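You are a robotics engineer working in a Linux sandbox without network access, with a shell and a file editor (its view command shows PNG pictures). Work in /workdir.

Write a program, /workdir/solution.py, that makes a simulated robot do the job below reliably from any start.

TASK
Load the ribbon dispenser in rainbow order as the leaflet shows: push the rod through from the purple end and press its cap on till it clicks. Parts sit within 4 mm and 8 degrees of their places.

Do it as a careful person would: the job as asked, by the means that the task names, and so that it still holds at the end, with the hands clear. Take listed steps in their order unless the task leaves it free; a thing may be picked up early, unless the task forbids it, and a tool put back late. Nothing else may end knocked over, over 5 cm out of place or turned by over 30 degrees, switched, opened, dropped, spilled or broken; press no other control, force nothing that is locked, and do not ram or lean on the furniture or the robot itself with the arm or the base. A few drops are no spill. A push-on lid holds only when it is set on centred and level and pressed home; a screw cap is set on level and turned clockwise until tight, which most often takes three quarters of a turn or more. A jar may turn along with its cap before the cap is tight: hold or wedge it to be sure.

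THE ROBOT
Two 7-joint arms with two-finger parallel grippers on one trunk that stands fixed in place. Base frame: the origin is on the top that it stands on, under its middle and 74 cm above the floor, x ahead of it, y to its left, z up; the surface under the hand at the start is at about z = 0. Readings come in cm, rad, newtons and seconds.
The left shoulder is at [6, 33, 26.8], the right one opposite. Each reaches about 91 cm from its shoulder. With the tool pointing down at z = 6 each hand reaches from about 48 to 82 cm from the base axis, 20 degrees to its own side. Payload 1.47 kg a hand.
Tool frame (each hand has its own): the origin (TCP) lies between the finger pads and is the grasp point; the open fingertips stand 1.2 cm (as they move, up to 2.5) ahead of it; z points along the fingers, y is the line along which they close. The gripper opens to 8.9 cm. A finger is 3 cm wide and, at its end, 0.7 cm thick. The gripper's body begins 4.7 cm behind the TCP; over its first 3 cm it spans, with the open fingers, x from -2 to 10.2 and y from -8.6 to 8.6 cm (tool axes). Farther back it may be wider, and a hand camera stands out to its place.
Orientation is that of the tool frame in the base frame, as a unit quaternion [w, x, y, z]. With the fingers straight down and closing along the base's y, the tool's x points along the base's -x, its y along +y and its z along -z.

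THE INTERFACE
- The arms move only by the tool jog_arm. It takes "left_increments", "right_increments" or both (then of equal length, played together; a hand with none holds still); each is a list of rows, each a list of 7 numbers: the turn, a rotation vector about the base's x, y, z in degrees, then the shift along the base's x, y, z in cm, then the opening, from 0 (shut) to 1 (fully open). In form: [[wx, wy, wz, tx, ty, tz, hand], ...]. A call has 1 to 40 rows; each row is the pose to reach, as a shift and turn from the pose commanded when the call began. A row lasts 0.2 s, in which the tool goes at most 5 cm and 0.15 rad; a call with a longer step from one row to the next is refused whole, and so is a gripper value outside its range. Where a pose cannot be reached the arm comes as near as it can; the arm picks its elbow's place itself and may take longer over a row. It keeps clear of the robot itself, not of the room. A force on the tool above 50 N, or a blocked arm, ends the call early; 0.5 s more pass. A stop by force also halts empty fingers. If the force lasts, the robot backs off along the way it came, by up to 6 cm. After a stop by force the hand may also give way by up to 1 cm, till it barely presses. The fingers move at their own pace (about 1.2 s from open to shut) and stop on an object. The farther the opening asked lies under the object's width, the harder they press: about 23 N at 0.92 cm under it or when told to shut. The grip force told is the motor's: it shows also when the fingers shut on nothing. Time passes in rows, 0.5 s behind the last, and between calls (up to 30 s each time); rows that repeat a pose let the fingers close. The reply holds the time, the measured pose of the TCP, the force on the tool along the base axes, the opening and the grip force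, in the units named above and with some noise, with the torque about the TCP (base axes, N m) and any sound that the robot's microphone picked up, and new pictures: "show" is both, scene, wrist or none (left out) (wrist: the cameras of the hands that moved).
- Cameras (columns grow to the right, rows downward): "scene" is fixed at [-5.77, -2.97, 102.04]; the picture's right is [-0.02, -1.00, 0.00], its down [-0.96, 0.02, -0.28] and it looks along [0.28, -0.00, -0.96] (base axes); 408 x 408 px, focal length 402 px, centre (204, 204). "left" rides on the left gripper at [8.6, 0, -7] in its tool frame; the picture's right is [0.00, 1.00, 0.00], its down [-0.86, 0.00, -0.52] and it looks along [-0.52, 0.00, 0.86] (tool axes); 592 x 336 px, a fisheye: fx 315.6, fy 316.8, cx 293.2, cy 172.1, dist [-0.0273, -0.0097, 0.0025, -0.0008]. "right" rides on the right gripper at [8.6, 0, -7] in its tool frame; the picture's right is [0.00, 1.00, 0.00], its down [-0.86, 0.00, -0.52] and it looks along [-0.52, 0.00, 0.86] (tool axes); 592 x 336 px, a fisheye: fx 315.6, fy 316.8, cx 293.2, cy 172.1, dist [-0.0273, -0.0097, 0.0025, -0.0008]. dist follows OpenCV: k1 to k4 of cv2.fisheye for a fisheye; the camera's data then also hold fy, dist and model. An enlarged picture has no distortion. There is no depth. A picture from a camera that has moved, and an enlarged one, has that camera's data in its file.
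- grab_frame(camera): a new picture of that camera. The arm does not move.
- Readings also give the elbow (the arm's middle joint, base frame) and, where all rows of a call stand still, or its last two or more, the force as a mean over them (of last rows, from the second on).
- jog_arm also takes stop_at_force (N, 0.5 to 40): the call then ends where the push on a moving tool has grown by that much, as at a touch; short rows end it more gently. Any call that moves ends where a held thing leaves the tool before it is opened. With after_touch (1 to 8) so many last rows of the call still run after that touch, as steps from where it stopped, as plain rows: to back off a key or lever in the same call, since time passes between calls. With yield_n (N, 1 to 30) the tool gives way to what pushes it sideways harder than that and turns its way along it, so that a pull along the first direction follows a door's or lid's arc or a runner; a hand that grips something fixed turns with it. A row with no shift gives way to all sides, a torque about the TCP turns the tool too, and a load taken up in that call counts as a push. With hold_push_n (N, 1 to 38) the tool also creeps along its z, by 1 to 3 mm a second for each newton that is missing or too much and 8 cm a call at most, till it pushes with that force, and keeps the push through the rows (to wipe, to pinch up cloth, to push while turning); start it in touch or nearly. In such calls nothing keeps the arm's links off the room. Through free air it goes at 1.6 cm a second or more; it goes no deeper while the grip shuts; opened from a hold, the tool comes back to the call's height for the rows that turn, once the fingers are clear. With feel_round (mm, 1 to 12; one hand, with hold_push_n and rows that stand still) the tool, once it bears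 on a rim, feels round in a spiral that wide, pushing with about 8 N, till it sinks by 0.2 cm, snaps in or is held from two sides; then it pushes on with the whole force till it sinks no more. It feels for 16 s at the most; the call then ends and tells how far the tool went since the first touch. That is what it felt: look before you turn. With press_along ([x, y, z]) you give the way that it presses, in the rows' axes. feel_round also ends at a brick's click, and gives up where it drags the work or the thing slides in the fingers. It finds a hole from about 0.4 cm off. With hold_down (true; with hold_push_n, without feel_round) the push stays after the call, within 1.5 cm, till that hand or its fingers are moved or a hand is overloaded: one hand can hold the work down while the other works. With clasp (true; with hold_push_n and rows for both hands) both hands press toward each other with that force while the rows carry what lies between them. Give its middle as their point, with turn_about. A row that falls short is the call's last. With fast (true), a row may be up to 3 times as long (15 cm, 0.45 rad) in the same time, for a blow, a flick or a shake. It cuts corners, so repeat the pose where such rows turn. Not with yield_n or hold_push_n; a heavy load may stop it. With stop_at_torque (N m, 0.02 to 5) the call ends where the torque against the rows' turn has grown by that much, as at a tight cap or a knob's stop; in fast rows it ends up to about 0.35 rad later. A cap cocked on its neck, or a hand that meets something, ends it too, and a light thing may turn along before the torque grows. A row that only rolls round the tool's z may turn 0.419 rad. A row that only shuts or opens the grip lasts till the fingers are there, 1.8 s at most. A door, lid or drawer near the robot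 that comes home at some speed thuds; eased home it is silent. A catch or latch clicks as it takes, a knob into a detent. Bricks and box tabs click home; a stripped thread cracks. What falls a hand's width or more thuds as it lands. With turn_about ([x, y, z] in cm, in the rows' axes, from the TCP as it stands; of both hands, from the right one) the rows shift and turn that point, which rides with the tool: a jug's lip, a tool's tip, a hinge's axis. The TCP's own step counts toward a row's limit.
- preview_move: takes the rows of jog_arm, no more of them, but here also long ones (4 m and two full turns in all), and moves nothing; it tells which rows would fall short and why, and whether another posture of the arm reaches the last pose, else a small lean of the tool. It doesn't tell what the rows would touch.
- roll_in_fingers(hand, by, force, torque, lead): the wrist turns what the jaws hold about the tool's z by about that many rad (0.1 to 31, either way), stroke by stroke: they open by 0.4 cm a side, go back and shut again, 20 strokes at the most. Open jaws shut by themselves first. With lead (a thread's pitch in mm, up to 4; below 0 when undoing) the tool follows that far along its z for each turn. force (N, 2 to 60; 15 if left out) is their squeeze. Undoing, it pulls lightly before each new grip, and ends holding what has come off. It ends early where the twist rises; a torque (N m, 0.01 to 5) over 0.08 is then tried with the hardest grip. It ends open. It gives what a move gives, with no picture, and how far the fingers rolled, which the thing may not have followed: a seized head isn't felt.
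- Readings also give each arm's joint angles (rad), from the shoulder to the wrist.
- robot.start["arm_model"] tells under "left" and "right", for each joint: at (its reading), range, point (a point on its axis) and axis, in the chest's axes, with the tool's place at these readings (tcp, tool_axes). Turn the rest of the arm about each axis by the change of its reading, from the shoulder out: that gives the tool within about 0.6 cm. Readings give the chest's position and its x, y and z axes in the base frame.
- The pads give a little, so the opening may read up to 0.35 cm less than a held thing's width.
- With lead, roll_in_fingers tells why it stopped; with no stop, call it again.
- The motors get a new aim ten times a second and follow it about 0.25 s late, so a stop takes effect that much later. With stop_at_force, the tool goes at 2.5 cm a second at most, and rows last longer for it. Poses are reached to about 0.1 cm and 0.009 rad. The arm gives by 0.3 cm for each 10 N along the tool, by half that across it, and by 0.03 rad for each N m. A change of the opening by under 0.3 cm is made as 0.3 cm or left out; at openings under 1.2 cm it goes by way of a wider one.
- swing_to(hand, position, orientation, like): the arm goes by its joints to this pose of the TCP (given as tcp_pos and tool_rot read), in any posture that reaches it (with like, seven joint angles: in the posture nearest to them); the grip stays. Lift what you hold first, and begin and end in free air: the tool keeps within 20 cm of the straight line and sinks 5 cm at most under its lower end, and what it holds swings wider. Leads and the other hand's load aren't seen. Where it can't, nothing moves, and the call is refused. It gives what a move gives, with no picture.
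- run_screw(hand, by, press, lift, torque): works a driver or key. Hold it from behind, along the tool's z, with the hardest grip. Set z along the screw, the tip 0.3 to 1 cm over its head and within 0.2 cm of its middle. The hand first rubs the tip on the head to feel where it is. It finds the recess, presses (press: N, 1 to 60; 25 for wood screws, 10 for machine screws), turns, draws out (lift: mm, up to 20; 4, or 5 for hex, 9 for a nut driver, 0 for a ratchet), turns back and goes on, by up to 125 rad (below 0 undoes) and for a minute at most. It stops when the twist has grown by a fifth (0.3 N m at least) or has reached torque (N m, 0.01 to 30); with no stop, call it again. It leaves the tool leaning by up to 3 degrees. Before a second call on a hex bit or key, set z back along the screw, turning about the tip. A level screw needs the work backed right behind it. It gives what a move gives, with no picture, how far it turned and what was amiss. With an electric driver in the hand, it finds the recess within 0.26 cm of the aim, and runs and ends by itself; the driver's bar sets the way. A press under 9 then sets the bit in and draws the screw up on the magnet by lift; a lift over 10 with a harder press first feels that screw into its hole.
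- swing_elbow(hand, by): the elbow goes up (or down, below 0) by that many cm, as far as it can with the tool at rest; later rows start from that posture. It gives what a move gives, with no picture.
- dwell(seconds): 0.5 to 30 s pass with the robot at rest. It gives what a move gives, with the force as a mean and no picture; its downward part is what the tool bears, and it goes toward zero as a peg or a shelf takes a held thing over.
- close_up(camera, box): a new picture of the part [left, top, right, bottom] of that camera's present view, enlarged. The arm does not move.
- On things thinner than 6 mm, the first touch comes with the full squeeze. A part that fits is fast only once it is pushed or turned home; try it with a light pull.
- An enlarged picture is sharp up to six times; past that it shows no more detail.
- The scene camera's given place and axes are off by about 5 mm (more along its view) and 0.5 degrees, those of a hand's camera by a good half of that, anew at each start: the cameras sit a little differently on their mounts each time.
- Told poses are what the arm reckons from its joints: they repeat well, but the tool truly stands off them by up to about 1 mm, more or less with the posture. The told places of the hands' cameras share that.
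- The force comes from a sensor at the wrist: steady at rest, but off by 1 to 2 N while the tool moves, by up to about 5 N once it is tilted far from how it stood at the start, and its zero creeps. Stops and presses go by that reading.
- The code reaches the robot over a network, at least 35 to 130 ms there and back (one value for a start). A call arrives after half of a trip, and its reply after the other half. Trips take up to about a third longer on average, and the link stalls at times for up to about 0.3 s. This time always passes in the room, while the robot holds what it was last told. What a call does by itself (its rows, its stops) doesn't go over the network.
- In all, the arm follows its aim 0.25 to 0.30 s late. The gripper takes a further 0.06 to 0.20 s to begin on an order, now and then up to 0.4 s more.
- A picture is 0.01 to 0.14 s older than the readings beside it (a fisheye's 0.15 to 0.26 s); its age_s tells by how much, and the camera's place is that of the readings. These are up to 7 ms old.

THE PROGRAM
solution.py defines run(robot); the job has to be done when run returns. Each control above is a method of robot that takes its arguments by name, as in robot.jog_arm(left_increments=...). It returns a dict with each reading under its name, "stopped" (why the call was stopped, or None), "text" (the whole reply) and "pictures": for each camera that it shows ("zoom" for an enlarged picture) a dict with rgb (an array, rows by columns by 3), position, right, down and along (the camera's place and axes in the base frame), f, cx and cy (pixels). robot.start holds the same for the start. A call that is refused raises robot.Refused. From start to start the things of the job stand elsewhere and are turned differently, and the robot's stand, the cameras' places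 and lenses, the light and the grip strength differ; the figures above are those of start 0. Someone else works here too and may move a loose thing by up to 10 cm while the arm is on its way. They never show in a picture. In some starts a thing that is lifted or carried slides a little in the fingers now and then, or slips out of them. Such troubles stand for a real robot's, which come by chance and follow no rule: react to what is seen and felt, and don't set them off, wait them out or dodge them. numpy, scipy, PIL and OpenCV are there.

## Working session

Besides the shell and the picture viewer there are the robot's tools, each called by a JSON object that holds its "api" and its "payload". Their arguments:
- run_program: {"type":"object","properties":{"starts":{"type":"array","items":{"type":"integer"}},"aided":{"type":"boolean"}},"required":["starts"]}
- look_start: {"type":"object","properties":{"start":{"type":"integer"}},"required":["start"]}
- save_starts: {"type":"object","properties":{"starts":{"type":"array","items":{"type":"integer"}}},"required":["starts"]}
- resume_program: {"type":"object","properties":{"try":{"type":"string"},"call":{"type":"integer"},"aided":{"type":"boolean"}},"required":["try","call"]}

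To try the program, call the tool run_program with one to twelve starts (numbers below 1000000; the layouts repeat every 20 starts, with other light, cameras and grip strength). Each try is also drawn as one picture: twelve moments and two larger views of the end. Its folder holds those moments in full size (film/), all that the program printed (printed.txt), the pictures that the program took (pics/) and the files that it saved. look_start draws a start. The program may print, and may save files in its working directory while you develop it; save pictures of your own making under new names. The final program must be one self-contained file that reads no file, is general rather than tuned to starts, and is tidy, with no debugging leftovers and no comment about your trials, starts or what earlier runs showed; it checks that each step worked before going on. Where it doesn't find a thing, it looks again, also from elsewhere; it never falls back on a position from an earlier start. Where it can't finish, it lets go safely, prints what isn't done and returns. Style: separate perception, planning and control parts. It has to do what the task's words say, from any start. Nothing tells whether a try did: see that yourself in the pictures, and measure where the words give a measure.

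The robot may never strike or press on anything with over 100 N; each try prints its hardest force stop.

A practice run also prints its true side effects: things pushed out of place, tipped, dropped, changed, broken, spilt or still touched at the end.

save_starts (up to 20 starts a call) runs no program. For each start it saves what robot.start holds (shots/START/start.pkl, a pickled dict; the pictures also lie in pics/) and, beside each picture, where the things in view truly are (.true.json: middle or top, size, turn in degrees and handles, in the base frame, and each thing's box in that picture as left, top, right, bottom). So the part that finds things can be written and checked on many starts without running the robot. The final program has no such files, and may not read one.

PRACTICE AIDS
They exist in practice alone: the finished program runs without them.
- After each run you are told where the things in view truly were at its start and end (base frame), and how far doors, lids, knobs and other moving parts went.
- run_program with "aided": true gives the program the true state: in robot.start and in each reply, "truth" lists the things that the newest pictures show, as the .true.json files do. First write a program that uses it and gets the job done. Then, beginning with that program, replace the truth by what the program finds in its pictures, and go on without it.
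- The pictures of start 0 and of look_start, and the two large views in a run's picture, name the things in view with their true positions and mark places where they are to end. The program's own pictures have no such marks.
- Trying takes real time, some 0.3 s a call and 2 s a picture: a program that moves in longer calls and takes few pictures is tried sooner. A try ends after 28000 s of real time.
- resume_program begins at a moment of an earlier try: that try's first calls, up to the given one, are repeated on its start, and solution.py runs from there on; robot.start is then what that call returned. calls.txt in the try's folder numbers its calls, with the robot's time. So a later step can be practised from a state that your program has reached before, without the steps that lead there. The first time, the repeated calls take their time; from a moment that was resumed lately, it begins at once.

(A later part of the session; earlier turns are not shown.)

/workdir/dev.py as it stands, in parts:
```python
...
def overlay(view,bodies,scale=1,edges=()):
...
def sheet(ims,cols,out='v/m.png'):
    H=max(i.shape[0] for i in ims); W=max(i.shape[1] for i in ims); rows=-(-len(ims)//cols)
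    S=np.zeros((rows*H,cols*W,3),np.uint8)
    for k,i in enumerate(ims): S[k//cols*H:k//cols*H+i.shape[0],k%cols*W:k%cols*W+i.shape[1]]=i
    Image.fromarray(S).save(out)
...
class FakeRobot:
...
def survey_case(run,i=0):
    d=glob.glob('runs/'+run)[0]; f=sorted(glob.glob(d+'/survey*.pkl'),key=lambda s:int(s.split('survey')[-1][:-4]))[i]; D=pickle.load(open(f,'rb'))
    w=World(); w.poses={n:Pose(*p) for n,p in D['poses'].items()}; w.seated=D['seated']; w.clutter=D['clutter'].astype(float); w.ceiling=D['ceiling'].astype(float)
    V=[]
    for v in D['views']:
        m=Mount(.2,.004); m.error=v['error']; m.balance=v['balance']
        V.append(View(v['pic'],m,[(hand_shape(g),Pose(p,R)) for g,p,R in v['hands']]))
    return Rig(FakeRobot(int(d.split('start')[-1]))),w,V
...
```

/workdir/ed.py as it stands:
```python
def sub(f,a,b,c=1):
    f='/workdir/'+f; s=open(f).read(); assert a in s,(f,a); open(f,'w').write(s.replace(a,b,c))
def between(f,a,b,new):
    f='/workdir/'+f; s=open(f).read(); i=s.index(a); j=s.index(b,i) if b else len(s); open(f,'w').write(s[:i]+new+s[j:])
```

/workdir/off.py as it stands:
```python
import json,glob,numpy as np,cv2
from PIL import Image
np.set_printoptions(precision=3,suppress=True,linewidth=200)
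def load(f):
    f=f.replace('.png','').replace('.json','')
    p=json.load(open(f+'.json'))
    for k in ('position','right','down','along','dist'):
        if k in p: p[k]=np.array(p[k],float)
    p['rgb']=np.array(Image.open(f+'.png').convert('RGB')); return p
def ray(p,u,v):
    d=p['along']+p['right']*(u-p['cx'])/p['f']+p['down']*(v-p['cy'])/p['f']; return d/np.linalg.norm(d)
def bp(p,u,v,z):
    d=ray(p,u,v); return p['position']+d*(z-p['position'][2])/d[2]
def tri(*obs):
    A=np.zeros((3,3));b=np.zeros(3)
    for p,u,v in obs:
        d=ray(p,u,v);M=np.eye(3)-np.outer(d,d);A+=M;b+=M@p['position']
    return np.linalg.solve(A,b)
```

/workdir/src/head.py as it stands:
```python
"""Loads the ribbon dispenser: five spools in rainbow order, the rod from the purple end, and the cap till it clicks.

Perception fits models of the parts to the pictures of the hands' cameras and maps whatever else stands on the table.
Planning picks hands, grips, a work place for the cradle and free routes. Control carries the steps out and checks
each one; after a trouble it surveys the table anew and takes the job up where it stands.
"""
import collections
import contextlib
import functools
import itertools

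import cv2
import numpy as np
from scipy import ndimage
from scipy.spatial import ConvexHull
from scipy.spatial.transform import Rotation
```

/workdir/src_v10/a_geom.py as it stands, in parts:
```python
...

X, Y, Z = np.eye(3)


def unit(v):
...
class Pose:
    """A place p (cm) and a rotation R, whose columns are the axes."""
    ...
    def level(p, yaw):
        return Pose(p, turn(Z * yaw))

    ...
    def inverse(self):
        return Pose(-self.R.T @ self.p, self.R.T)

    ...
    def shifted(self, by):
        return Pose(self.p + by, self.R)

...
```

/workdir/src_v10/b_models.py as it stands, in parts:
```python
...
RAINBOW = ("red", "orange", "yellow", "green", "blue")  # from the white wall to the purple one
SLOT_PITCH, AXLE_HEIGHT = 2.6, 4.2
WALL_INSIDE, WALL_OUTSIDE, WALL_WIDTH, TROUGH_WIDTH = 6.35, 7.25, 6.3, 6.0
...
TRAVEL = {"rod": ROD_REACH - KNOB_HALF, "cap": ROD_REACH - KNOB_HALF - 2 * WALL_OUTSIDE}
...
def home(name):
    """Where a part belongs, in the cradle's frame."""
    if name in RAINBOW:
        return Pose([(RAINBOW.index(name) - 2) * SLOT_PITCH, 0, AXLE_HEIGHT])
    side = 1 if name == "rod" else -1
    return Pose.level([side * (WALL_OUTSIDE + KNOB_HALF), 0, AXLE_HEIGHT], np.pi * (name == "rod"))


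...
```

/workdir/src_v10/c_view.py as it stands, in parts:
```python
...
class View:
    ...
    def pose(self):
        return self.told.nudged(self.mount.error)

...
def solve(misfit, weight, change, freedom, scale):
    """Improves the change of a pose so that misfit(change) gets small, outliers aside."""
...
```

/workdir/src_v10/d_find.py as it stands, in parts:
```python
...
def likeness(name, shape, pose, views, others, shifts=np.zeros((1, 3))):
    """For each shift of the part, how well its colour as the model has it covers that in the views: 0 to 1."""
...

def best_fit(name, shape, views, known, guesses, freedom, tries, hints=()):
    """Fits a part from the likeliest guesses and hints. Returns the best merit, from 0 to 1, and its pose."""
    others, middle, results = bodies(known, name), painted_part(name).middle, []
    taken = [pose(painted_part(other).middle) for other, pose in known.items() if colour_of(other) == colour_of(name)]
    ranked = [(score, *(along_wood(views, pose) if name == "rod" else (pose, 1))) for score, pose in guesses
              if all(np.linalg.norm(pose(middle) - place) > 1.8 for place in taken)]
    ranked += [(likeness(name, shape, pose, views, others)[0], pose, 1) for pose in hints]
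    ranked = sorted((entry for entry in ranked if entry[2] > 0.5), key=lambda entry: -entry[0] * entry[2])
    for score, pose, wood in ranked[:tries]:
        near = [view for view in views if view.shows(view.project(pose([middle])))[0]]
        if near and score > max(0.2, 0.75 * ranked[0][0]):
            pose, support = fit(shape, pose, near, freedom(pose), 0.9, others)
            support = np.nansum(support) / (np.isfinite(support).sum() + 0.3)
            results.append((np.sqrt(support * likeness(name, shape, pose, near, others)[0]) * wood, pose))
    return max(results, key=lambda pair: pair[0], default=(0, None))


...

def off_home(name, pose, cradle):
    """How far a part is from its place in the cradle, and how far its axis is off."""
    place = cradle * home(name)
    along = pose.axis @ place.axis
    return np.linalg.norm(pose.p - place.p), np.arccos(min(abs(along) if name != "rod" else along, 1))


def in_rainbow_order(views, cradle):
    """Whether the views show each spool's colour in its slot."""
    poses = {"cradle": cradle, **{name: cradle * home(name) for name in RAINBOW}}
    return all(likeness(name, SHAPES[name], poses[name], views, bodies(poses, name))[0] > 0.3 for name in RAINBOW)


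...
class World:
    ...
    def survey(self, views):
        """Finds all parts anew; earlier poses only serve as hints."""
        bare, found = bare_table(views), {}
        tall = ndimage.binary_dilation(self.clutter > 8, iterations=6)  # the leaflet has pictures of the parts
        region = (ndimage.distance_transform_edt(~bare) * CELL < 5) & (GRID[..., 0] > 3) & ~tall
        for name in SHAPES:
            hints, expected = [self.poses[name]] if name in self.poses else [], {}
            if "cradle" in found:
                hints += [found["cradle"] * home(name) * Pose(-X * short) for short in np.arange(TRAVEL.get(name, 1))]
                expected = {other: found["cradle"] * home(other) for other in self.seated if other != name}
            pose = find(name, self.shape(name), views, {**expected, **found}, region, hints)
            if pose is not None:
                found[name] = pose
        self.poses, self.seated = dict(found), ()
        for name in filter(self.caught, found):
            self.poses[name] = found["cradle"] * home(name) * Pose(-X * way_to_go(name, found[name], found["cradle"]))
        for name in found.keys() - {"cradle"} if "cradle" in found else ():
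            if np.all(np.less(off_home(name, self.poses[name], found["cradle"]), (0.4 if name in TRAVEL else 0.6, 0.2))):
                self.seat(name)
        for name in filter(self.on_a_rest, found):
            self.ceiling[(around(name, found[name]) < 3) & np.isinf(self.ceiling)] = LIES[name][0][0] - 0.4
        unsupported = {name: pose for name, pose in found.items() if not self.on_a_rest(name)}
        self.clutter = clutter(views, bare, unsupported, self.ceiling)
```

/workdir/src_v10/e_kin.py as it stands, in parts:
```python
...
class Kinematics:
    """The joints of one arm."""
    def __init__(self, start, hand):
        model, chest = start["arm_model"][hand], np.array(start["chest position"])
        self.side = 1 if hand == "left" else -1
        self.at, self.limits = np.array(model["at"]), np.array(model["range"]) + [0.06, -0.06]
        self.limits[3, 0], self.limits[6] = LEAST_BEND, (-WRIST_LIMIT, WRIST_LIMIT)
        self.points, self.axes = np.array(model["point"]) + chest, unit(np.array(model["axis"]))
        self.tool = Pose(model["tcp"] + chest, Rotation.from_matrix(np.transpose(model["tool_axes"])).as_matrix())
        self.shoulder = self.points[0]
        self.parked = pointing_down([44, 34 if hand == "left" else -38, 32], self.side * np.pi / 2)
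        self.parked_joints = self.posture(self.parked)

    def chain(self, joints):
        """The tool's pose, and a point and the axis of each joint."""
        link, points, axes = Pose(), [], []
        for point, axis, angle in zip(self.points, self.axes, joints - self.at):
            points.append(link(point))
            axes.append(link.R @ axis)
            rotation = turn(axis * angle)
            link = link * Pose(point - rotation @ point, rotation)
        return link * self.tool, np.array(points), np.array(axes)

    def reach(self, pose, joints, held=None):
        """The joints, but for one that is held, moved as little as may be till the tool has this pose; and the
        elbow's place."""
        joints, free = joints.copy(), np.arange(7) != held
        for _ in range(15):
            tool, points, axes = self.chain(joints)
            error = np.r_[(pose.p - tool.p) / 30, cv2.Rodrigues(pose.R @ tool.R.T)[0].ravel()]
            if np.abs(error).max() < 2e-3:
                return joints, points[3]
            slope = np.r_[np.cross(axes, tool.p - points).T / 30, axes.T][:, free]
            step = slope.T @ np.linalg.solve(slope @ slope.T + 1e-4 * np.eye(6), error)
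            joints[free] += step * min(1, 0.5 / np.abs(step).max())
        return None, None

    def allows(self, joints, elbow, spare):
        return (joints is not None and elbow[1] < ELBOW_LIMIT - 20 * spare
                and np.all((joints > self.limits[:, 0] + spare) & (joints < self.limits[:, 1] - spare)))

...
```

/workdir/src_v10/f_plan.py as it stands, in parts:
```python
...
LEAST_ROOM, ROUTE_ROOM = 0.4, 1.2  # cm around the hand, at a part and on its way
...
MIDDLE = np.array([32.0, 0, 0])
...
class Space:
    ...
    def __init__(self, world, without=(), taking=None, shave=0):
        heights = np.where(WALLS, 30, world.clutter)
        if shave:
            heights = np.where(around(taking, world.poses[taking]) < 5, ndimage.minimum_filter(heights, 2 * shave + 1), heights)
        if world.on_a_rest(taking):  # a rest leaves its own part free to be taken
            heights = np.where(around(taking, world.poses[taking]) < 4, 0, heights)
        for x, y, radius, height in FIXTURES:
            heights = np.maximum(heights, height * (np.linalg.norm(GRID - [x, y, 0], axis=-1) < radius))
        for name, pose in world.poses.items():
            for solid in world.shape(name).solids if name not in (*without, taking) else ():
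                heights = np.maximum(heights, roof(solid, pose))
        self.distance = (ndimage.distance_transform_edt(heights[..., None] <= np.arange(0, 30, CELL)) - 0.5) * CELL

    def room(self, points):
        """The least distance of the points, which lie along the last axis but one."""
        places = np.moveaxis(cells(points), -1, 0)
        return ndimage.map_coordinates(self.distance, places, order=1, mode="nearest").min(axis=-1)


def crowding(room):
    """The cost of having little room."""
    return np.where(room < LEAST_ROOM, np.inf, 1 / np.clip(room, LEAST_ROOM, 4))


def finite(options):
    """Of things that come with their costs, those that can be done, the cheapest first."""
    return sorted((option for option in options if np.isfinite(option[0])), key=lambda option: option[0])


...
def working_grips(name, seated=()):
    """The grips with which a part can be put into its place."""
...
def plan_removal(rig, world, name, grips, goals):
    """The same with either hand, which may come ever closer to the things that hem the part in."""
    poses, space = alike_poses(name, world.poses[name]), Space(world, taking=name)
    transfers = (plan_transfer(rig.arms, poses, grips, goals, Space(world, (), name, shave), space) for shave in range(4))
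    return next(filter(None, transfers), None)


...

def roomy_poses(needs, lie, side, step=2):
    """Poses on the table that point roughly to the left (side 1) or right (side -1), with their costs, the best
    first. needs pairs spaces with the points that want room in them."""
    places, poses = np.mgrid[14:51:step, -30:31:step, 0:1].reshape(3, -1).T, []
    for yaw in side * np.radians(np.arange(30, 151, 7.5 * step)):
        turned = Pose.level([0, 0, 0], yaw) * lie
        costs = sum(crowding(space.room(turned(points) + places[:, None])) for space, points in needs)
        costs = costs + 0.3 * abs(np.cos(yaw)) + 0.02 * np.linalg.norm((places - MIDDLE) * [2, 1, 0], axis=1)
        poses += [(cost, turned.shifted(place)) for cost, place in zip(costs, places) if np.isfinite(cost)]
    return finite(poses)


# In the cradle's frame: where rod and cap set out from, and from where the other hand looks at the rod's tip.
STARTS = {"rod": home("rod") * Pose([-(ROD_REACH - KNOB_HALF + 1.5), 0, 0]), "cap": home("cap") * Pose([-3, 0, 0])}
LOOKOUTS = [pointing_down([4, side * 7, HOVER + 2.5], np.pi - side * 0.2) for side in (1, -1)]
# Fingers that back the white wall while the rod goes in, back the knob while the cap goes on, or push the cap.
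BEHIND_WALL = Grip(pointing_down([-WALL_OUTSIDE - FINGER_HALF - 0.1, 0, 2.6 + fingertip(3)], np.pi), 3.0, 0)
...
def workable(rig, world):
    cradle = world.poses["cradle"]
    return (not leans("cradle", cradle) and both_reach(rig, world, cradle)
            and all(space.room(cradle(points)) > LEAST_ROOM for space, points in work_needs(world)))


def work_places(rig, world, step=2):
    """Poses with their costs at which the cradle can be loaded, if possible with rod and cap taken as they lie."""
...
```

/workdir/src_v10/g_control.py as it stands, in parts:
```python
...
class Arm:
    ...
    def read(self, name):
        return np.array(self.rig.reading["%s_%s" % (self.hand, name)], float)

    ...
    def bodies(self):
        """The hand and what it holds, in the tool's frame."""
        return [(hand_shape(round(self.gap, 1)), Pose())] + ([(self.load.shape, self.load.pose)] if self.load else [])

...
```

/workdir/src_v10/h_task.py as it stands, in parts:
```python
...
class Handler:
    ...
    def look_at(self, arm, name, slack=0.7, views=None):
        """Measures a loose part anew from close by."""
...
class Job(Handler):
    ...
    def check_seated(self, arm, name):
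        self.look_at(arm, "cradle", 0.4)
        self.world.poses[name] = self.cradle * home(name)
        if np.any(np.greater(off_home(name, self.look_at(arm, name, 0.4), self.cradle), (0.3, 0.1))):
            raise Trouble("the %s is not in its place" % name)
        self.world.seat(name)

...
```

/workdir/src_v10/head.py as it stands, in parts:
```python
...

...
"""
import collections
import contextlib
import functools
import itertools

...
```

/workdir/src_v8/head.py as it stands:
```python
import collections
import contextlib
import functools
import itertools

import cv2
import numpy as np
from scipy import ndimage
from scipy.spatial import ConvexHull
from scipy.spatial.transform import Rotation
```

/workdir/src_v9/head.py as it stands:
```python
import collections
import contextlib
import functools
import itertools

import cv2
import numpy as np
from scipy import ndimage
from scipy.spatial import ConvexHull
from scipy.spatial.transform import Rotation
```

```bash
cd /workdir && cat > q17.py <<'EOF'
exec(open('dev.py').read())
import cProfile,pstats,resource
rss=lambda: resource.getrusage(resource.RUSAGE_SELF).ru_maxrss/1024
rig,w,V=survey_case(sys.argv[1],int(sys.argv[2]) if len(sys.argv)>2 else 0)
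print('rss',rss())
pr=cProfile.Profile(); pr.enable(); t=time.time()
print(workable(rig,w), time.time()-t, rss())
g=work_places(rig,w); print(len(g),time.time()-t,rss())
tr=plan_removal(rig,w,'cradle',working_grips('cradle'),g); print(tr.goal,time.time()-t,rss())
pr.disable(); pstats.Stats(pr).sort_stats('cumtime').print_stats(22)
EOF
OMP_NUM_THREADS=1 python3 q17.py 043_start213 | cut -c1-150
```

```text
rss 154.67578125
False 0.0010447502136230469 154.67578125
22 177.57844066619873 623.4296875
[32.00 -20.00 0.00] heading 135.0 slope 0.0 179.24736166000366 623.4296875
         19876732 function calls (19873231 primitive calls) in 179.178 seconds

   Ordered by: cumulative time
   List reduced from 233 to 22 due to restriction <22>

   ncalls  tottime  percall  cumtime  percall filename:lineno(function)
      2/1    0.003    0.002  177.576  177.576 src/f_plan.py:252(work_places)
        4    0.148    0.037  108.489   27.122 src/f_plan.py:189(roomy_poses)
5270/5262    0.011    0.000  108.452    0.021 {built-in method builtins.sum}
      156    4.016    0.026  108.319    0.694 src/f_plan.py:195(<genexpr>)
      718    0.026    0.000  104.492    0.146 src/f_plan.py:42(room)
      718   97.678    0.136   97.678    0.136 {built-in method scipy.ndimage._nd_image.geometric_transform}
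       28    0.017    0.001   64.900    2.318 src/f_plan.py:261(<genexpr>)
     1219    0.053    0.000   64.884    0.053 src/f_plan.py:228(both_reach)
4081/1228    0.019    0.000   63.291    0.052 {built-in method builtins.all}
     2999    0.053    0.000   63.118    0.021 src/f_plan.py:152(reaches)
     7231    0.486    0.000   55.487    0.008 src/e_kin.py:55(posture)
    23582    5.885    0.000   53.788    0.002 src/e_kin.py:37(reach)
     7856    0.050    0.000   48.676    0.006 src/f_plan.py:159(<genexpr>)
     7856    0.024    0.000   40.206    0.005 src/f_plan.py:157(<genexpr>)
    76722    9.912    0.000   33.288    0.000 src/e_kin.py:27(chain)
   614040    8.975    0.000    8.975    0.000 {Rodrigues}
   632052    3.241    0.000    8.705    0.000 src/a_geom.py:33(__mul__)
   545776    0.848    0.000    8.543    0.000 src/a_geom.py:10(turn)
     4229    0.462    0.000    8.421    0.002 src/e_kin.py:81(arms_apart)
     8458    0.663    0.000    7.496    0.001 src/e_kin.py:72(balls)
  1179389    6.225    0.000    6.760    0.000 src/a_geom.py:36(__call__)
```

```bash
cd /workdir && cat > q18.py <<'EOF'
exec(open('dev.py').read())
import resource
rss=lambda: resource.getrusage(resource.RUSAGE_SELF).ru_maxrss/1024
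run=sys.argv[1]
_fit=fit
def fit(shape,pose,views,*a):
    p,s=_fit(shape,pose,views,*a)
    if CUR in('red','orange'): print('     ',CUR,pose,'->',p,s,likeness(CUR,shape,p,views,a[2]))
    return p,s
_find=find
def find(name,*a):
    global CUR; CUR=name; return _find(name,*a)
for i in map(int,sys.argv[2:]):
    rig,w0,_=survey_case(run,i-1); rig,w,V=survey_case(run,i)
    w0.seated=RAINBOW; w0.poses={n:w.poses[n] for n in('cradle','rod','cap')}
    t=time.time(); w0.survey(V); print(i,w0.seated,w0.poses,time.time()-t,rss())
    sheet([overlay(v,w0.bodies()) for v in V],3,'v/m%d.png'%i)
EOF
OMP_NUM_THREADS=1 python3 q18.py 043_start212 3 5 | cut -c1-250
```

```text
      red [42.08 -35.11 4.00] heading 89.7 slope -0.1 -> [41.95 -35.05 4.03] heading 93.7 slope 0.5 [0.562 0.53 ] [0.634]
      red [42.20 -35.00 4.20] heading 90.0 slope 0.0 -> [42.04 -34.99 4.17] heading 92.0 slope 0.8 [0.533 0.539] [0.621]
      red [42.70 -35.10 2.70] heading 90.0 slope 0.0 -> [42.75 -34.92 2.50] heading 89.8 slope 0.3 [  nan 0.726] [0.613]
      orange [42.09 -32.51 4.00] heading 89.7 slope -0.1 -> [42.14 -32.58 3.93] heading 92.1 slope 0.0 [0.394 0.423] [0.529]
      orange [42.40 -32.10 2.70] heading 90.0 slope 0.0 -> [42.74 -32.28 2.45] heading 89.1 slope 0.3 [  nan 0.541] [0.588]
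      orange [42.20 -32.50 4.20] heading 90.0 slope 0.0 -> [42.14 -32.57 3.95] heading 92.3 slope 0.2 [0.391 0.414] [0.535]
3 ('yellow', 'green', 'blue') {'cradle': [42.11 -29.92 -0.21] heading 89.7 slope -0.1, 'red': [42.75 -34.92 2.50] heading 89.8 slope 0.3, 'orange': [42.74 -32.28 2.45] heading 89.1 slope 0.3, 'rod': [21.76 -14.21 1.67] heading 81.6 slope -0.3, 'cap':
      red [41.94 27.29 3.91] heading -89.9 slope 0.2 -> [41.94 27.16 3.83] heading -91.1 slope -0.4 [0.512   nan 0.41 ] [0.583]
      red [41.80 27.40 4.20] heading 90.0 slope 0.0 -> [41.91 27.19 3.88] heading 89.0 slope 0.5 [0.522   nan 0.418] [0.589]
      orange [41.94 24.69 3.92] heading -89.9 slope 0.2 -> [42.01 24.62 3.86] heading -89.0 slope 0.1 [0.479 0.12  0.424] [0.449]
      orange [41.80 24.90 4.20] heading 90.0 slope 0.0 -> [41.96 24.66 3.90] heading 90.3 slope 0.2 [0.489 0.115 0.419] [0.48]
      orange [41.83 25.00 3.90] heading 90.0 slope 0.0 -> [42.01 24.51 3.95] heading 88.6 slope -7.0 [0.425 0.068 0.603] [0.516]
      orange [41.83 25.00 3.90] heading -90.0 slope 0.0 -> [42.01 24.51 3.94] heading -91.4 slope 6.8 [0.418 0.065 0.601] [0.519]
      orange [41.83 25.67 4.30] heading 90.0 slope 17.2 -> [41.81 25.14 4.24] heading 93.1 slope 7.8 [0.558 0.    0.317] [0.476]
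      orange [41.50 24.67 5.50] heading -90.0 slope 17.2 -> [41.52 24.91 5.30] heading -90.2 slope 11.0 [0.243   nan 0.186] [0.361]
      orange [41.83 24.00 5.50] heading -105.0 slope 34.4 -> [41.60 24.22 5.17] heading -93.2 slope 31.2 [0.237 0.21    nan 0.431] [0.407]
      orange [41.83 26.00 5.10] heading 90.0 slope 34.4 -> [41.63 25.82 4.79] heading 93.8 slope 25.6 [0.293 0.    0.196] [0.287]
      orange [41.17 26.00 5.90] heading 120.0 slope 68.8 -> [41.31 25.86 6.04] heading 121.4 slope 67.5 [0.186 0.163] [0.26]
      orange [41.50 26.00 5.90] heading 45.0 slope 51.6 -> [41.57 25.82 5.72] heading 45.3 slope 52.7 [0.208 0.264] [0.28]
5 ('red', 'orange', 'yellow', 'green', 'blue') {'cradle': [41.94 22.08 -0.27] heading -89.9 slope 0.2, 'rod': [21.77 -14.22 1.69] heading 79.7 slope -0.1, 'cap': [12.34 -4.95 0.79] heading -62.2 slope 1.0} 42.32881188392639 312.921875
```

```bash
cd /workdir && python3 - <<'EOF'
from ed import *
between('src/f_plan.py', "def roomy_poses(", "# In the cradle's frame: where rod", '''def roomy_poses(needs, lie, side, step=2):
    """Poses on the table that point roughly to the left (side 1) or right (side -1), with their costs, the best
    first. needs pairs spaces with the points that want room in them."""
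    poses = []
    for yaw in side * np.radians(np.arange(30, 151, 7.5 * step)):
        turned, places = Pose.level([0, 0, 0], yaw) * lie, np.mgrid[14:51:step, -30:31:step, 0:1].reshape(3, -1).T
        for stride, (space, points) in itertools.product((37, 7), needs):  # a few of the points rule out most places
            places = places[space.room(turned(points[::stride]) + places[:, None]) >= LEAST_ROOM]
        for place in places:
            cost = sum(crowding(space.room(turned(points) + place)) for space, points in needs)
            poses.append((cost + 0.3 * abs(np.cos(yaw)) + 0.02 * np.linalg.norm((place - MIDDLE) * [2, 1, 0]),
                          turned.shifted(place)))
    return finite(poses)


''')
between('src/e_kin.py', "    def chain(self, joints):", "    def allows(", '''    def chain(self, joints):
        """The tool's pose, and a point and the axis of each joint."""
        angles = (joints - self.at)[:, None, None]
        turns = np.eye(4) + np.sin(angles) * self.twists + (1 - np.cos(angles)) * (self.twists @ self.twists)
        links = np.array(list(itertools.accumulate(turns, np.matmul)))
        rotations, shifts = links[:, :3, :3], links[:, :3, 3]
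        points, axes = (np.einsum("jab,jb->ja", rotations, vectors) for vectors in (self.points, self.axes))
        return Pose(shifts[-1], rotations[-1]) * self.tool, points + shifts, axes

    def reach(self, pose, joints, held=None):
        """The joints, but for one that is held, moved as little as may be till the tool has this pose; and the
        elbow's place."""
        joints, free = joints.copy(), np.arange(7) != held
        for _ in range(15):
            tool, points, axes = self.chain(joints)
            error = np.append((pose.p - tool.p) / 30, cv2.Rodrigues(pose.R @ tool.R.T)[0])
            if np.abs(error).max() < 2e-3:
                return joints, points[3]
            slope = np.hstack([np.einsum("abc,jb,jc->ja", CROSS, axes, tool.p - points) / 30, axes])[free].T
            step = slope.T @ np.linalg.solve(slope @ slope.T + 1e-4 * np.eye(6), error)
            joints[free] += step * min(1, 0.5 / np.abs(step).max())
        return None, None

''')
sub('src/e_kin.py', """        self.tool = Pose(model""", """        self.twists = np.zeros((7, 4, 4))
        self.twists[:, :3] = np.dstack([np.einsum("abc,jb->jac", CROSS, self.axes), np.cross(self.points, self.axes)])
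        self.tool = Pose(model""")
sub('src/a_geom.py', """X, Y, Z = np.eye(3)
""", """X, Y, Z = np.eye(3)
CROSS = np.cross(np.eye(3)[:, None], np.eye(3))  # the cross product as a tensor
""")
sub('src/d_find.py', '''def best_fit(name''', '''def plausibility(name, pose, known):
    """A spool cannot reach into the cradle's body, and is more likely in its slot than next to it."""
    if name not in RAINBOW or "cradle" not in known:
        return 1
    if np.all(np.abs(known["cradle"].inverse(pose.p)) < (WALL_OUTSIDE + 0.5, TROUGH_WIDTH / 2 + 0.5, AXLE_HEIGHT - 0.9)):
        return 0
    return 1.2 if at_home(name, pose, known["cradle"]) else 1


def best_fit(name''')
sub('src/d_find.py', """              if all(np.linalg.norm(pose(middle) - place) > 1.8 for place in taken)]""", """              if plausibility(name, pose, known) and all(np.linalg.norm(pose(middle) - place) > 1.8 for place in taken)]""")
sub('src/d_find.py', """            results.append((np.sqrt(support * likeness(name, shape, pose, near, others)[0]) * wood, pose))
""", """            merit = np.sqrt(support * likeness(name, shape, pose, near, others)[0])
            results.append((merit * wood * plausibility(name, pose, known), pose))
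""")
between('src/d_find.py', "def off_home(", "def in_rainbow_order", "")
sub('src/d_find.py', '''def plausibility(name''', '''def at_home(name, pose, cradle, limits=None):
    """Whether a part is in its place in the cradle, within these limits on its distance (cm) and its axis (rad)."""
    place, (distance, angle) = cradle * home(name), limits or (0.4 if name in TRAVEL else 0.6, 0.2)
    along = pose.axis @ place.axis
    return np.linalg.norm(pose.p - place.p) < distance and (along if name == "rod" else abs(along)) > np.cos(angle)


def plausibility(name''')
sub('src/d_find.py', """            if np.all(np.less(off_home(name, self.poses[name], found["cradle"]), (0.4 if name in TRAVEL else 0.6, 0.2))):""", """            if at_home(name, self.poses[name], found["cradle"]):""")
sub('src/h_task.py', """        if np.any(np.greater(off_home(name, self.look_at(arm, name, 0.4), self.cradle), (0.3, 0.1))):""", """        if not at_home(name, self.look_at(arm, name, 0.4), self.cradle, (0.3, 0.1)):""")
EOF
grep -n off_home src/*.py t_*.py dry.py; ./mk.sh; cat > q19.py <<'EOF'
exec(open('dev.py').read())
old={}
for f in ['src_v10/head.py']+sorted(glob.glob('src_v10/?_*.py')): exec(compile(open(f).read(),f,'exec'),old)
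st=FakeRobot(3).start; rng=np.random.default_rng(0)
for h in ('left','right'):
    a,b=Kinematics(st,h),old['Kinematics'](st,h); q=rng.normal(0,1,7)
    A,B=a.chain(q),b.chain(q); print(np.abs(A[0].p-B[0].p).max(),np.abs(A[0].R-B[0].R).max(),np.abs(A[1]-B[1]).max(),np.abs(A[2]-B[2]).max(),np.abs(a.parked_joints-b.parked_joints).max())
EOF
python3 q19.py; OMP_NUM_THREADS=1 python3 q17.py 043_start213 | cut -c1-150
```

```text
5.684341886080802e-14 7.216449660063518e-16 2.842170943040401e-14 4.440892098500626e-16 1.722844089613318e-12
3.552713678800501e-14 7.771561172376096e-16 4.263256414560601e-14 5.551115123125783e-16 1.1311840353300795e-11
rss 154.7265625
False 0.0006697177886962891 154.7265625
22 35.629711389541626 372.25390625
[32.00 -20.00 0.00] heading 135.0 slope 0.0 36.83539366722107 372.25390625
         8572648 function calls (8569147 primitive calls) in 36.785 seconds

   Ordered by: cumulative time
   List reduced from 242 to 22 due to restriction <22>

   ncalls  tottime  percall  cumtime  percall filename:lineno(function)
      2/1    0.004    0.002   35.628   35.628 src/f_plan.py:255(work_places)
       28    0.022    0.001   24.744    0.884 src/f_plan.py:264(<genexpr>)
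     1219    0.041    0.000   24.723    0.020 src/f_plan.py:231(both_reach)
4081/1228    0.013    0.000   23.916    0.019 {built-in method builtins.all}
     2999    0.036    0.000   23.784    0.008 src/f_plan.py:152(reaches)
     7231    0.336    0.000   19.312    0.003 src/e_kin.py:56(posture)
     7856    0.031    0.000   18.444    0.002 src/f_plan.py:159(<genexpr>)
    23582    3.688    0.000   18.185    0.001 src/e_kin.py:38(reach)
     7856    0.017    0.000   13.790    0.002 src/f_plan.py:157(<genexpr>)
    76722    4.426    0.000    8.327    0.000 src/e_kin.py:29(chain)
        4    0.225    0.056    6.631    1.658 src/f_plan.py:189(roomy_poses)
     6106    0.044    0.000    5.748    0.001 src/f_plan.py:42(room)
       10    0.102    0.010    5.014    0.501 src/f_plan.py:29(__init__)
     6106    4.799    0.001    4.799    0.001 {built-in method scipy.ndimage._nd_image.geometric_transform}
     4229    0.365    0.000    4.623    0.001 src/e_kin.py:82(arms_apart)
       12    3.882    0.324    3.882    0.324 {built-in method scipy.ndimage._nd_image.euclidean_feature_transform}
7860/7852    0.043    0.000    3.879    0.000 {built-in method builtins.sum}
     8458    0.446    0.000    3.877    0.000 src/e_kin.py:73(balls)
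     7926    0.136    0.000    3.765    0.000 src/f_plan.py:198(<genexpr>)
        2    0.001    0.001    2.412    1.206 src/f_plan.py:218(work_needs)
```

```bash
cd /workdir && OMP_NUM_THREADS=1 python3 q18.py 043_start212 3 4 5 6 | grep -v "^     " | cut -c1-250
```

```text
3 ('red', 'orange', 'yellow', 'green', 'blue') {'cradle': [42.11 -29.92 -0.21] heading 89.7 slope -0.1, 'rod': [21.76 -14.21 1.67] heading 81.6 slope -0.3, 'cap': [12.38 -4.94 0.84] heading -63.0 slope 0.5} 21.619774341583252 238.0546875
4 ('red', 'orange', 'yellow', 'green', 'blue') {'cradle': [42.11 -29.93 -0.19] heading 90.0 slope -0.1, 'rod': [21.75 -14.22 1.67] heading 81.6 slope -0.7, 'cap': [12.35 -4.94 0.79] heading -61.4 slope 0.5} 20.260653734207153 312.1875
5 ('red', 'orange', 'yellow', 'green', 'blue') {'cradle': [41.94 22.08 -0.27] heading -89.9 slope 0.2, 'rod': [21.77 -14.22 1.69] heading 79.7 slope -0.1, 'cap': [12.34 -4.95 0.79] heading -62.2 slope 1.0} 22.934661149978638 344.0625
6 ('red', 'orange', 'yellow', 'green', 'blue') {'cradle': [41.93 22.10 -0.25] heading -89.9 slope -0.1, 'rod': [21.76 -14.21 1.69] heading 82.0 slope -0.3, 'cap': [12.36 -4.95 0.82] heading -62.7 slope 0.7} 28.584551572799683 375.9375
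```

```bash
cd /workdir && sed -i 's/        self.distance = (ndimage.distance_transform_edt(heights\[..., None\] <= np.arange(0, 30, CELL)) - 0.5) \* CELL/        free = heights[..., None] <= np.arange(0, 30, CELL)\n        self.distance = (ndimage.distance_transform_edt(free).astype(np.float32) - 0.5) * CELL/' src/f_plan.py && sed -n 38,42p src/f_plan.py && ./pr.sh 043_start201 | awk '/#18[0-9] |#19[0-9] /{f=1} f' | cut -c1-160 | head -120
```

```text
            for solid in world.shape(name).solids if name not in (*without, taking) else ():
                heights = np.maximum(heights, roof(solid, pose))
        free = heights[..., None] <= np.arange(0, 30, CELL)
        self.distance = (ndimage.distance_transform_edt(free).astype(np.float32) - 0.5) * CELL

   #180 t350 left p[ 32.08 -20.06   7.05] f[ 0.  -0.1 -0.1] gap 5.32  
#180 cpu262 let_go left
  fit109 #183 cradle [32.02 -19.98 -0.05] h 134.6 s 0.4 moved [ 0.02 -0.01 -0.05] sup [0.69]
  fit110 #183 cradle [32.02 -19.98 -0.02] h 134.6 s 0.3 moved [ 0.02 -0.01 -0.02] sup [0.69]
  fit111 #183 cradle [31.71 -19.70 0.03] h 134.3 s -0.3 moved [-0.06  0.01  0.03] sup [0.23]
  fit112 #183 cradle [32.41 -20.39 -0.04] h 134.5 s -0.1 moved [-0.04  0.   -0.04] sup [0.2]
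  fit113 #183 cradle [31.81 -20.25 -0.06] h 133.9 s 0.1 moved [-0.02 -0.27 -0.06] sup [0.37]
  fit114 #183 cradle [32.27 -19.76 -0.03] h 135.2 s 0.2 moved [ 0.01  0.26 -0.03] sup [0.38]
  fit115 #184 yellow [32.02 -20.01 4.21] h 134.6 s -0.0 moved [0.01 0.02 0.06] sup [0.68]
  fit116 #184 yellow [32.02 -20.01 4.21] h 134.6 s -0.0 moved [0.01 0.02 0.06] sup [0.68]
  fit117 #184 yellow [31.73 -19.77 3.95] h 134.4 s 0.1 moved [-0.12  0.07 -0.21] sup [0.14]
  fit118 #184 yellow [32.43 -20.45 4.06] h 134.2 s -0.1 moved [-0.1   0.04 -0.09] sup [0.05]
  fit119 #184 yellow [31.76 -20.07 4.40] h 131.6 s 0.4 moved [ 0.15 -0.35  0.25] sup [0.49]
  fit120 #184 yellow [32.25 -19.69 4.21] h 139.4 s 0.9 moved [0.07 0.23 0.06] sup [0.42]
  fit121 #184 yellow [32.17 -20.16 4.00] h 134.6 s -1.8 moved [ 0.05  0.03 -0.16] sup [0.58]
  fit122 #184 yellow [31.96 -19.94 4.30] h 134.6 s 0.9 moved [-0.12  0.02  0.14] sup [0.66]
  fit123 #184 yellow [32.53 -20.57 3.81] h 134.4 s -12.3 moved [-0.14  0.05 -0.45] sup [0.25]
  fit124 #184 yellow [31.64 -19.64 4.28] h 134.4 s 11.9 moved [0.06 0.03 0.05] sup [0.26]
#184 cpu266 insert_rod 
#184 cpu274 approach rod right c0.4 -> [30.00 -4.00 1.25] h -30.0 s -2.9
  fit125 #191 rod [10.11 -2.72 1.91] h 66.5 s -1.1 moved [-0.01 -0.04  0.1 ] sup [0.61]
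  fit126 #191 rod [10.06 -2.75 1.88] h 64.6 s -1.7 moved [ 0.1  -0.01  0.07] sup [0.38]
  fit127 #191 rod [10.12 -2.69 1.93] h 66.5 s -1.2 moved [-0.49 -0.04  0.12] sup [0.61]
  fit128 #191 rod [10.10 -2.74 1.89] h 66.5 s -1.1 moved [ 0.47 -0.04  0.08] sup [0.61]
  fit129 #191 rod [10.11 -2.72 1.91] h 66.5 s -1.1 moved [-0.01 -0.64  0.1 ] sup [0.61]
  fit130 #191 rod [10.11 -2.72 1.91] h 66.5 s -1.1 moved [-0.01  0.56  0.1 ] sup [0.61]
  fit131 #193 rod [10.16 -2.64 1.93] h 66.6 s 0.0 moved [ 0.09 -0.02  0.02] sup [0.56]
  fit132 #193 rod [10.17 -2.60 1.95] h 66.6 s 0.1 moved [-0.2  -0.02 -0.14] sup [0.55]
  fit133 #193 rod [10.17 -2.61 1.94] h 66.6 s 0.1 moved [-0.38 -0.02  0.04] sup [0.55]
  fit134 #193 rod [10.14 -2.67 1.91] h 66.6 s 0.0 moved [ 0.55 -0.02  0.  ] sup [0.56]
  fit135 #193 rod [9.47 -2.56 1.64] h 67.0 s -1.7 moved [-0.1   0.05 -0.27] sup [0.08]
  fit136 #193 rod [10.70 -3.06 1.81] h 66.3 s -1.0 moved [-0.08 -0.09 -0.1 ] sup [0.06]
   #195 t387 right p[13.27  4.61  4.33] f[0.9 0.1 1.5] gap 2.43  
  fit137 #199 rod [10.21 -2.69 10.15] h 66.9 s -0.2 moved [ 0.05 -0.06  0.  ] sup [0.9]
#199 cpu278 lay_down right 
  fit138 #202 rod [29.95 -4.00 10.50] h -29.8 s -1.4 moved [-0.06  0.02  0.02] sup [0.9]
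   #203 t401 right p[36.95 -8.03  3.85] f[ 0.   0.3 -0.4] gap 0.80  
   #204 t404 right p[37.02 -8.02  2.85] f[-0.3 -0.1  2.2] gap 0.80  
#204 cpu279 let_go right
  fit139 #207 rod [30.11 -4.12 1.16] h -29.8 s -3.0 moved [ 0.16 -0.05 -0.08] sup [0.93]
#207 cpu280 approach rod left c0.0 -> [13.86 -1.55 4.31] h -45.4 s -0.4
  fit140 #214 rod [30.14 -4.07 1.21] h -29.9 s -2.7 moved [ 0.    0.06 -0.07] sup [0.87]
  fit141 #216 rod [30.16 -4.12 1.23] h -29.9 s -2.8 moved [ 0.04 -0.03  0.02] sup [0.95]
   #218 t429 left p[29.64 -3.83  3.04] f[-0.2 -0.1  0.1] gap 4.03  
  fit142 #222 rod [30.19 -4.13 10.66] h -29.8 s -2.9 moved [-0.03 -0.03 -0.02] sup [0.81]
  fit143 #225 rod [13.87 -1.52 10.73] h -45.3 s -0.3 moved [-0.03  0.06  0.01] sup [0.93]
  fit144 #228 cradle [32.01 -19.96 -0.10] h 135.0 s 0.4 moved [ 0.02 -0.01 -0.1 ] sup [0.76]
   #230 t446 left p[13.22 -1.25  6.07] f[ 0.  -0.1  0.1] gap 2.39  
  fit145 #238 cradle [32.04 -20.00 -0.01] h 134.7 s -0.3 moved [-0.04  0.01 -0.01] sup [0.71 0.68]
  fit147 #238 cradle [32.07 -20.04 -0.00] h 134.7 s 0.1 moved [-0.02  0.01 -0.  ] sup [0.73 0.72]
  like red [0.81]
  like orange [0.78]
  like yellow [0.81]
  like green [0.8]
  like blue [0.78]
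  fit149 #238 rod [13.69 -1.78 4.24] h -44.7 s -0.3 moved [ 0.09 -0.09 -0.03] sup [0.88  nan]
  fit151 #238 rod [13.69 -1.78 4.24] h -44.7 s -0.3 moved [ 0.09 -0.09  0.05] sup [0.88  nan]
  fit153 #238 rod [13.62 -1.68 4.23] h -44.4 s -2.2 moved [-0.03 -0.06  0.55] sup [0.74  nan]
  fit155 #238 rod [13.77 -1.95 4.45] h -44.5 s -4.2 moved [ 0.26 -0.15 -0.43] sup [0.62  nan]
  fit157 #238 rod [13.61 -1.68 4.21] h -44.0 s -1.6 moved [ 0.57 -0.07 -0.07] sup [0.79  nan]
  fit159 #238 rod [13.81 -1.99 4.43] h -45.0 s -2.1 moved [-0.28 -0.15  0.15] sup [0.75  nan]
Trouble: the rod is not as expected.
#238 cpu291 draw_out left
#238 cpu291 put_back left
#240 cpu292 lay_down left 
  fit161 #244 rod [30.15 -4.19 10.74] h -29.8 s -2.8 moved [ 0.03 -0.03  0.01] sup [0.8]
   #245 t472 left p[29.69 -3.81  3.89] f[ 0.   0.  -0.1] gap 2.39  
   #246 t475 left p[29.7  -3.88  3.02] f[0.1 0.2 0.8] gap 2.39 STOP12
#246 cpu293 let_go left
  fit162 #249 rod [30.23 -4.13 1.26] h -29.7 s -2.7 moved [0.06 0.02 0.04] sup [0.87]
#276 cpu299 survey 6
  seated ('red', 'orange', 'yellow', 'green', 'blue') missing []
#276 cpu329 place_cradle 
#276 cpu329 insert_rod 
#276 cpu330 approach rod left c0.0 -> [13.83 -1.67 4.16] h -45.4 s -0.0
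  fit163 #281 rod [30.22 -4.14 1.24] h -29.7 s -2.7 moved [-0.05  0.09 -0.11] sup [0.85]
  fit164 #283 rod [30.21 -4.13 1.20] h -29.7 s -2.8 moved [-0.02  0.   -0.03] sup [0.95]
   #285 t566 left p[29.72 -3.87  3.02] f[ 0.  -0.3  0.2] gap 3.95  
  fit165 #289 rod [30.32 -4.18 10.67] h -29.7 s -12.6 moved [ 0.09 -0.02 -0.08] sup [0.67]
  fit166 #289 rod [30.49 -4.28 10.42] h -29.9 s -3.8 moved [-0.11 -0.02  0.11] sup [0.46]
  fit167 #289 rod [30.51 -4.31 10.38] h -29.8 s -4.0 moved [ 0.34 -0.03  0.24] sup [0.43]
  fit168 #289 rod [30.32 -4.18 10.67] h -29.7 s -12.6 moved [ 0.09 -0.02 -0.68] sup [0.67]
  fit169 #289 rod [30.48 -4.28 10.43] h -29.9 s -3.8 moved [ 0.9  -0.03 -0.31] sup [0.45]
  fit170 #289 rod [30.49 -4.29 10.42] h -29.8 s -3.8 moved [-0.29 -0.03 -0.32] sup [0.45]
#289 OPEN [29.72 -3.85 12.50] h 150.3 s 2.8
#290 OPEN [13.12 -0.90 12.50] h 134.6 s -9.9
Trouble: the left hand has no free way.
#290 cpu333 draw_out left
#290 cpu333 put_back left
#290 cpu333 lay_down left 
  fit171 #293 rod [30.22 -4.08 10.71] h -29.6 s -2.9 moved [-0.02  0.04  0.01] sup [0.75]
   #294 t582 left p[29.36 -3.6   3.75] f[-0.1 -0.2  0. ] gap 2.39  
   #295 t585 left p[29.43 -3.64  2.96] f[ 0.  -0.1  0.4] gap 2.39 STOP10
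#295 cpu334 let_go left
  fit172 #298 rod [30.26 -4.13 1.22] h -29.6 s -2.7 moved [0.04 0.03 0.02] sup [0.96]
#325 cpu339 survey 6
  seated ('red', 'orange', 'yellow', 'green', 'blue') missing []
#325 cpu367 place_cradle 
#325 cpu461 approach cradle right c0.0 -> [28.00 -24.00 0.00] h 127.5 s 0.0
  fit173 #329 cradle [32.02 -20.05 0.01] h 134.7 s 0.3 moved [ 0.02 -0.04  0.01] sup [0.73]
  fit174 #331 cradle [32.02 -20.01 0.02] h 134.7 s 0.4 moved [ 0.02 -0.03  0.02] sup [0.73]
   #333 t674 right p[ 32.01 -20.04   3.67] f[-0.2  0.2 -0.3] gap 7.60  
  fit175 #337 cradle [31.96 -19.99 8.89] h 134.7 s 0.6 moved [ 0.06 -0.01 -0.01] sup [0.54]
  fit176 #337 cradle [31.96 -19.99 8.89] h 134.7 s 0.6 moved [ 0.06 -0.01 -0.01] sup [0.54]
  fit177 #337 cradle [31.95 -19.98 8.89] h 134.7 s 0.7 moved [ 0.06 -0.01  0.59] sup [0.54]
  fit178 #337 cradle [32.06 -20.10 9.08] h 134.8 s -1.2 moved [-0.09  0.   -0.41] sup [0.41]
  fit179 #337 cradle [31.79 -19.79 9.08] h 134.9 s -1.9 moved [-0.28 -0.03  0.18] sup [0.15]
  fit180 #337 cradle [32.32 -20.36 8.83] h 134.9 s -1.5 moved [ 0.14 -0.   -0.06] sup [0.42]
#337 cpu466 lay_down right 
  fit181 #340 cradle [27.96 -24.00 8.84] h 127.8 s -0.2 moved [-0.01 -0.01  0.02] sup [0.54]
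  fit182 #340 cradle [27.95 -23.98 8.82] h 127.8 s 0.0 moved [ 0.01 -0.01  0.01] sup [0.54]
  fit183 #340 cradle [27.95 -23.98 8.83] h 127.8 s -0.0 moved [ 0.02 -0.01  0.61] sup [0.53]
  fit184 #340 cradle [27.97 -24.10 8.95] h 127.4 s -1.2 moved [-0.09  0.05 -0.47] sup [0.49]
  fit185 #340 cradle [27.80 -23.81 9.07] h 127.7 s -3.0 moved [-0.36  0.    0.26] sup [0.19]
  fit186 #340 cradle [28.28 -24.41 8.85] h 128.0 s -2.6 moved [ 0.07 -0.01  0.03] sup [0.45]
   #341 t692 right p[ 27.95 -24.07   4.43] f[ 0.3 -0.1 -5.4] gap 6.00  
   #342 t695 right p[ 27.93 -24.08   3.79] f[ 0.   0.3 -5.4] gap 6.00 STOP9
#342 cpu470 let_go right
  fit187 #345 cradle [27.99 -24.04 -0.01] h 127.4 s 0.3 moved [-0.03  0.03 -0.01] sup [0.71]
#345 cpu470 insert_rod 
```

View /workdir/runs/043_start201/film.png

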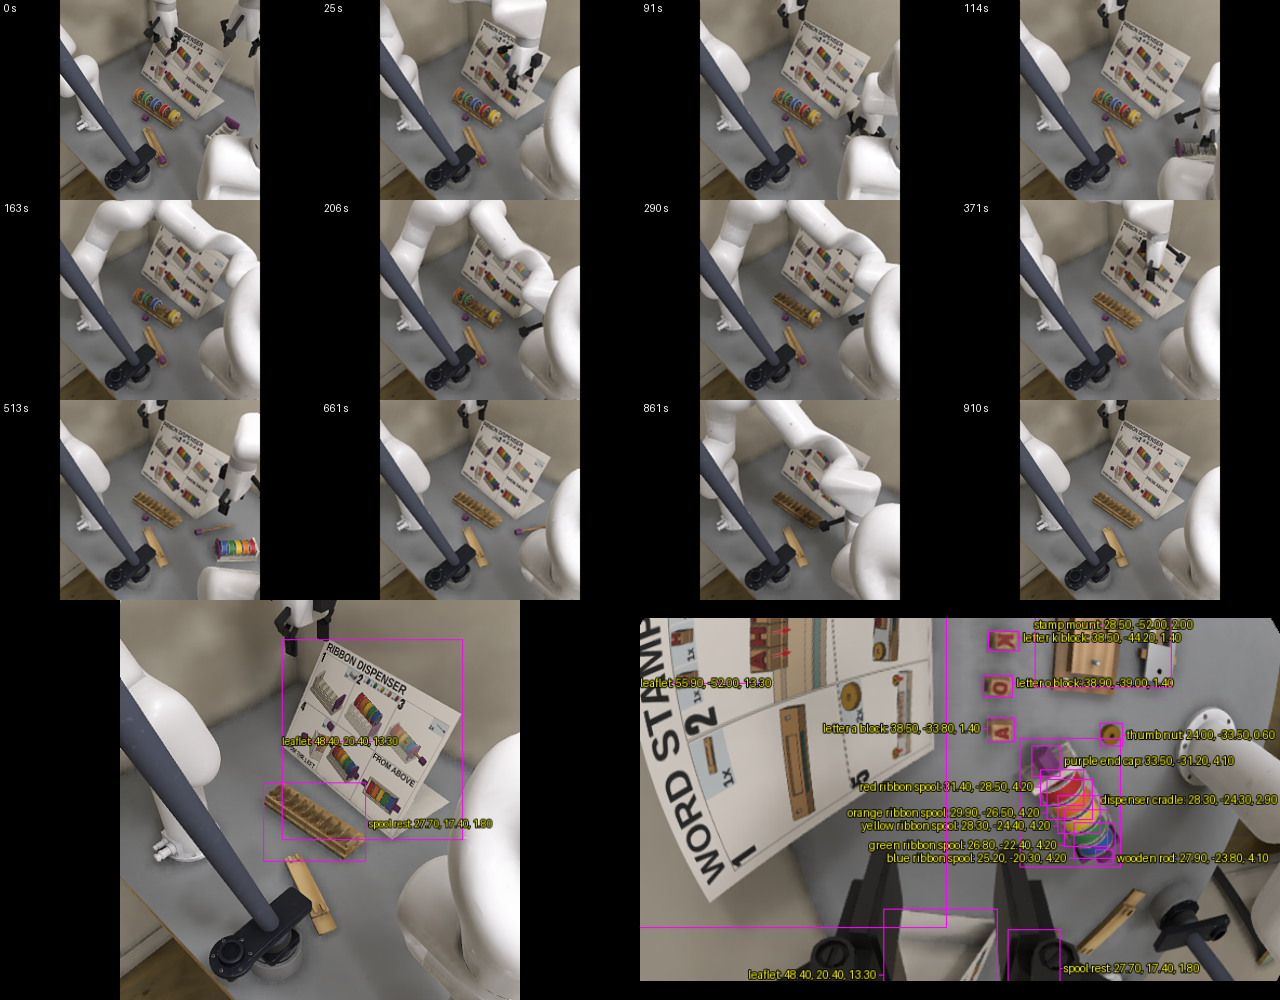

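```bash
cd /workdir && python3 - <<'EOF'
from PIL import Image
import glob
fs=['runs/043_start201/fit%03d_rod.jpg'%n for n in (149,150,142,165,166,171)]+['runs/043_start212/fit%03d_rod.jpg'%n for n in (133,139,140)]
ims=[Image.open(f).convert('RGB') for f in fs]
S=Image.new('RGB',(3*480,3*480))
for k,i in enumerate(ims):
    i.thumbnail((480,480)); S.paste(i,(k%3*480,k//3*480))
S.save('v/m.png')
EOF
```

```text
(no output)
```

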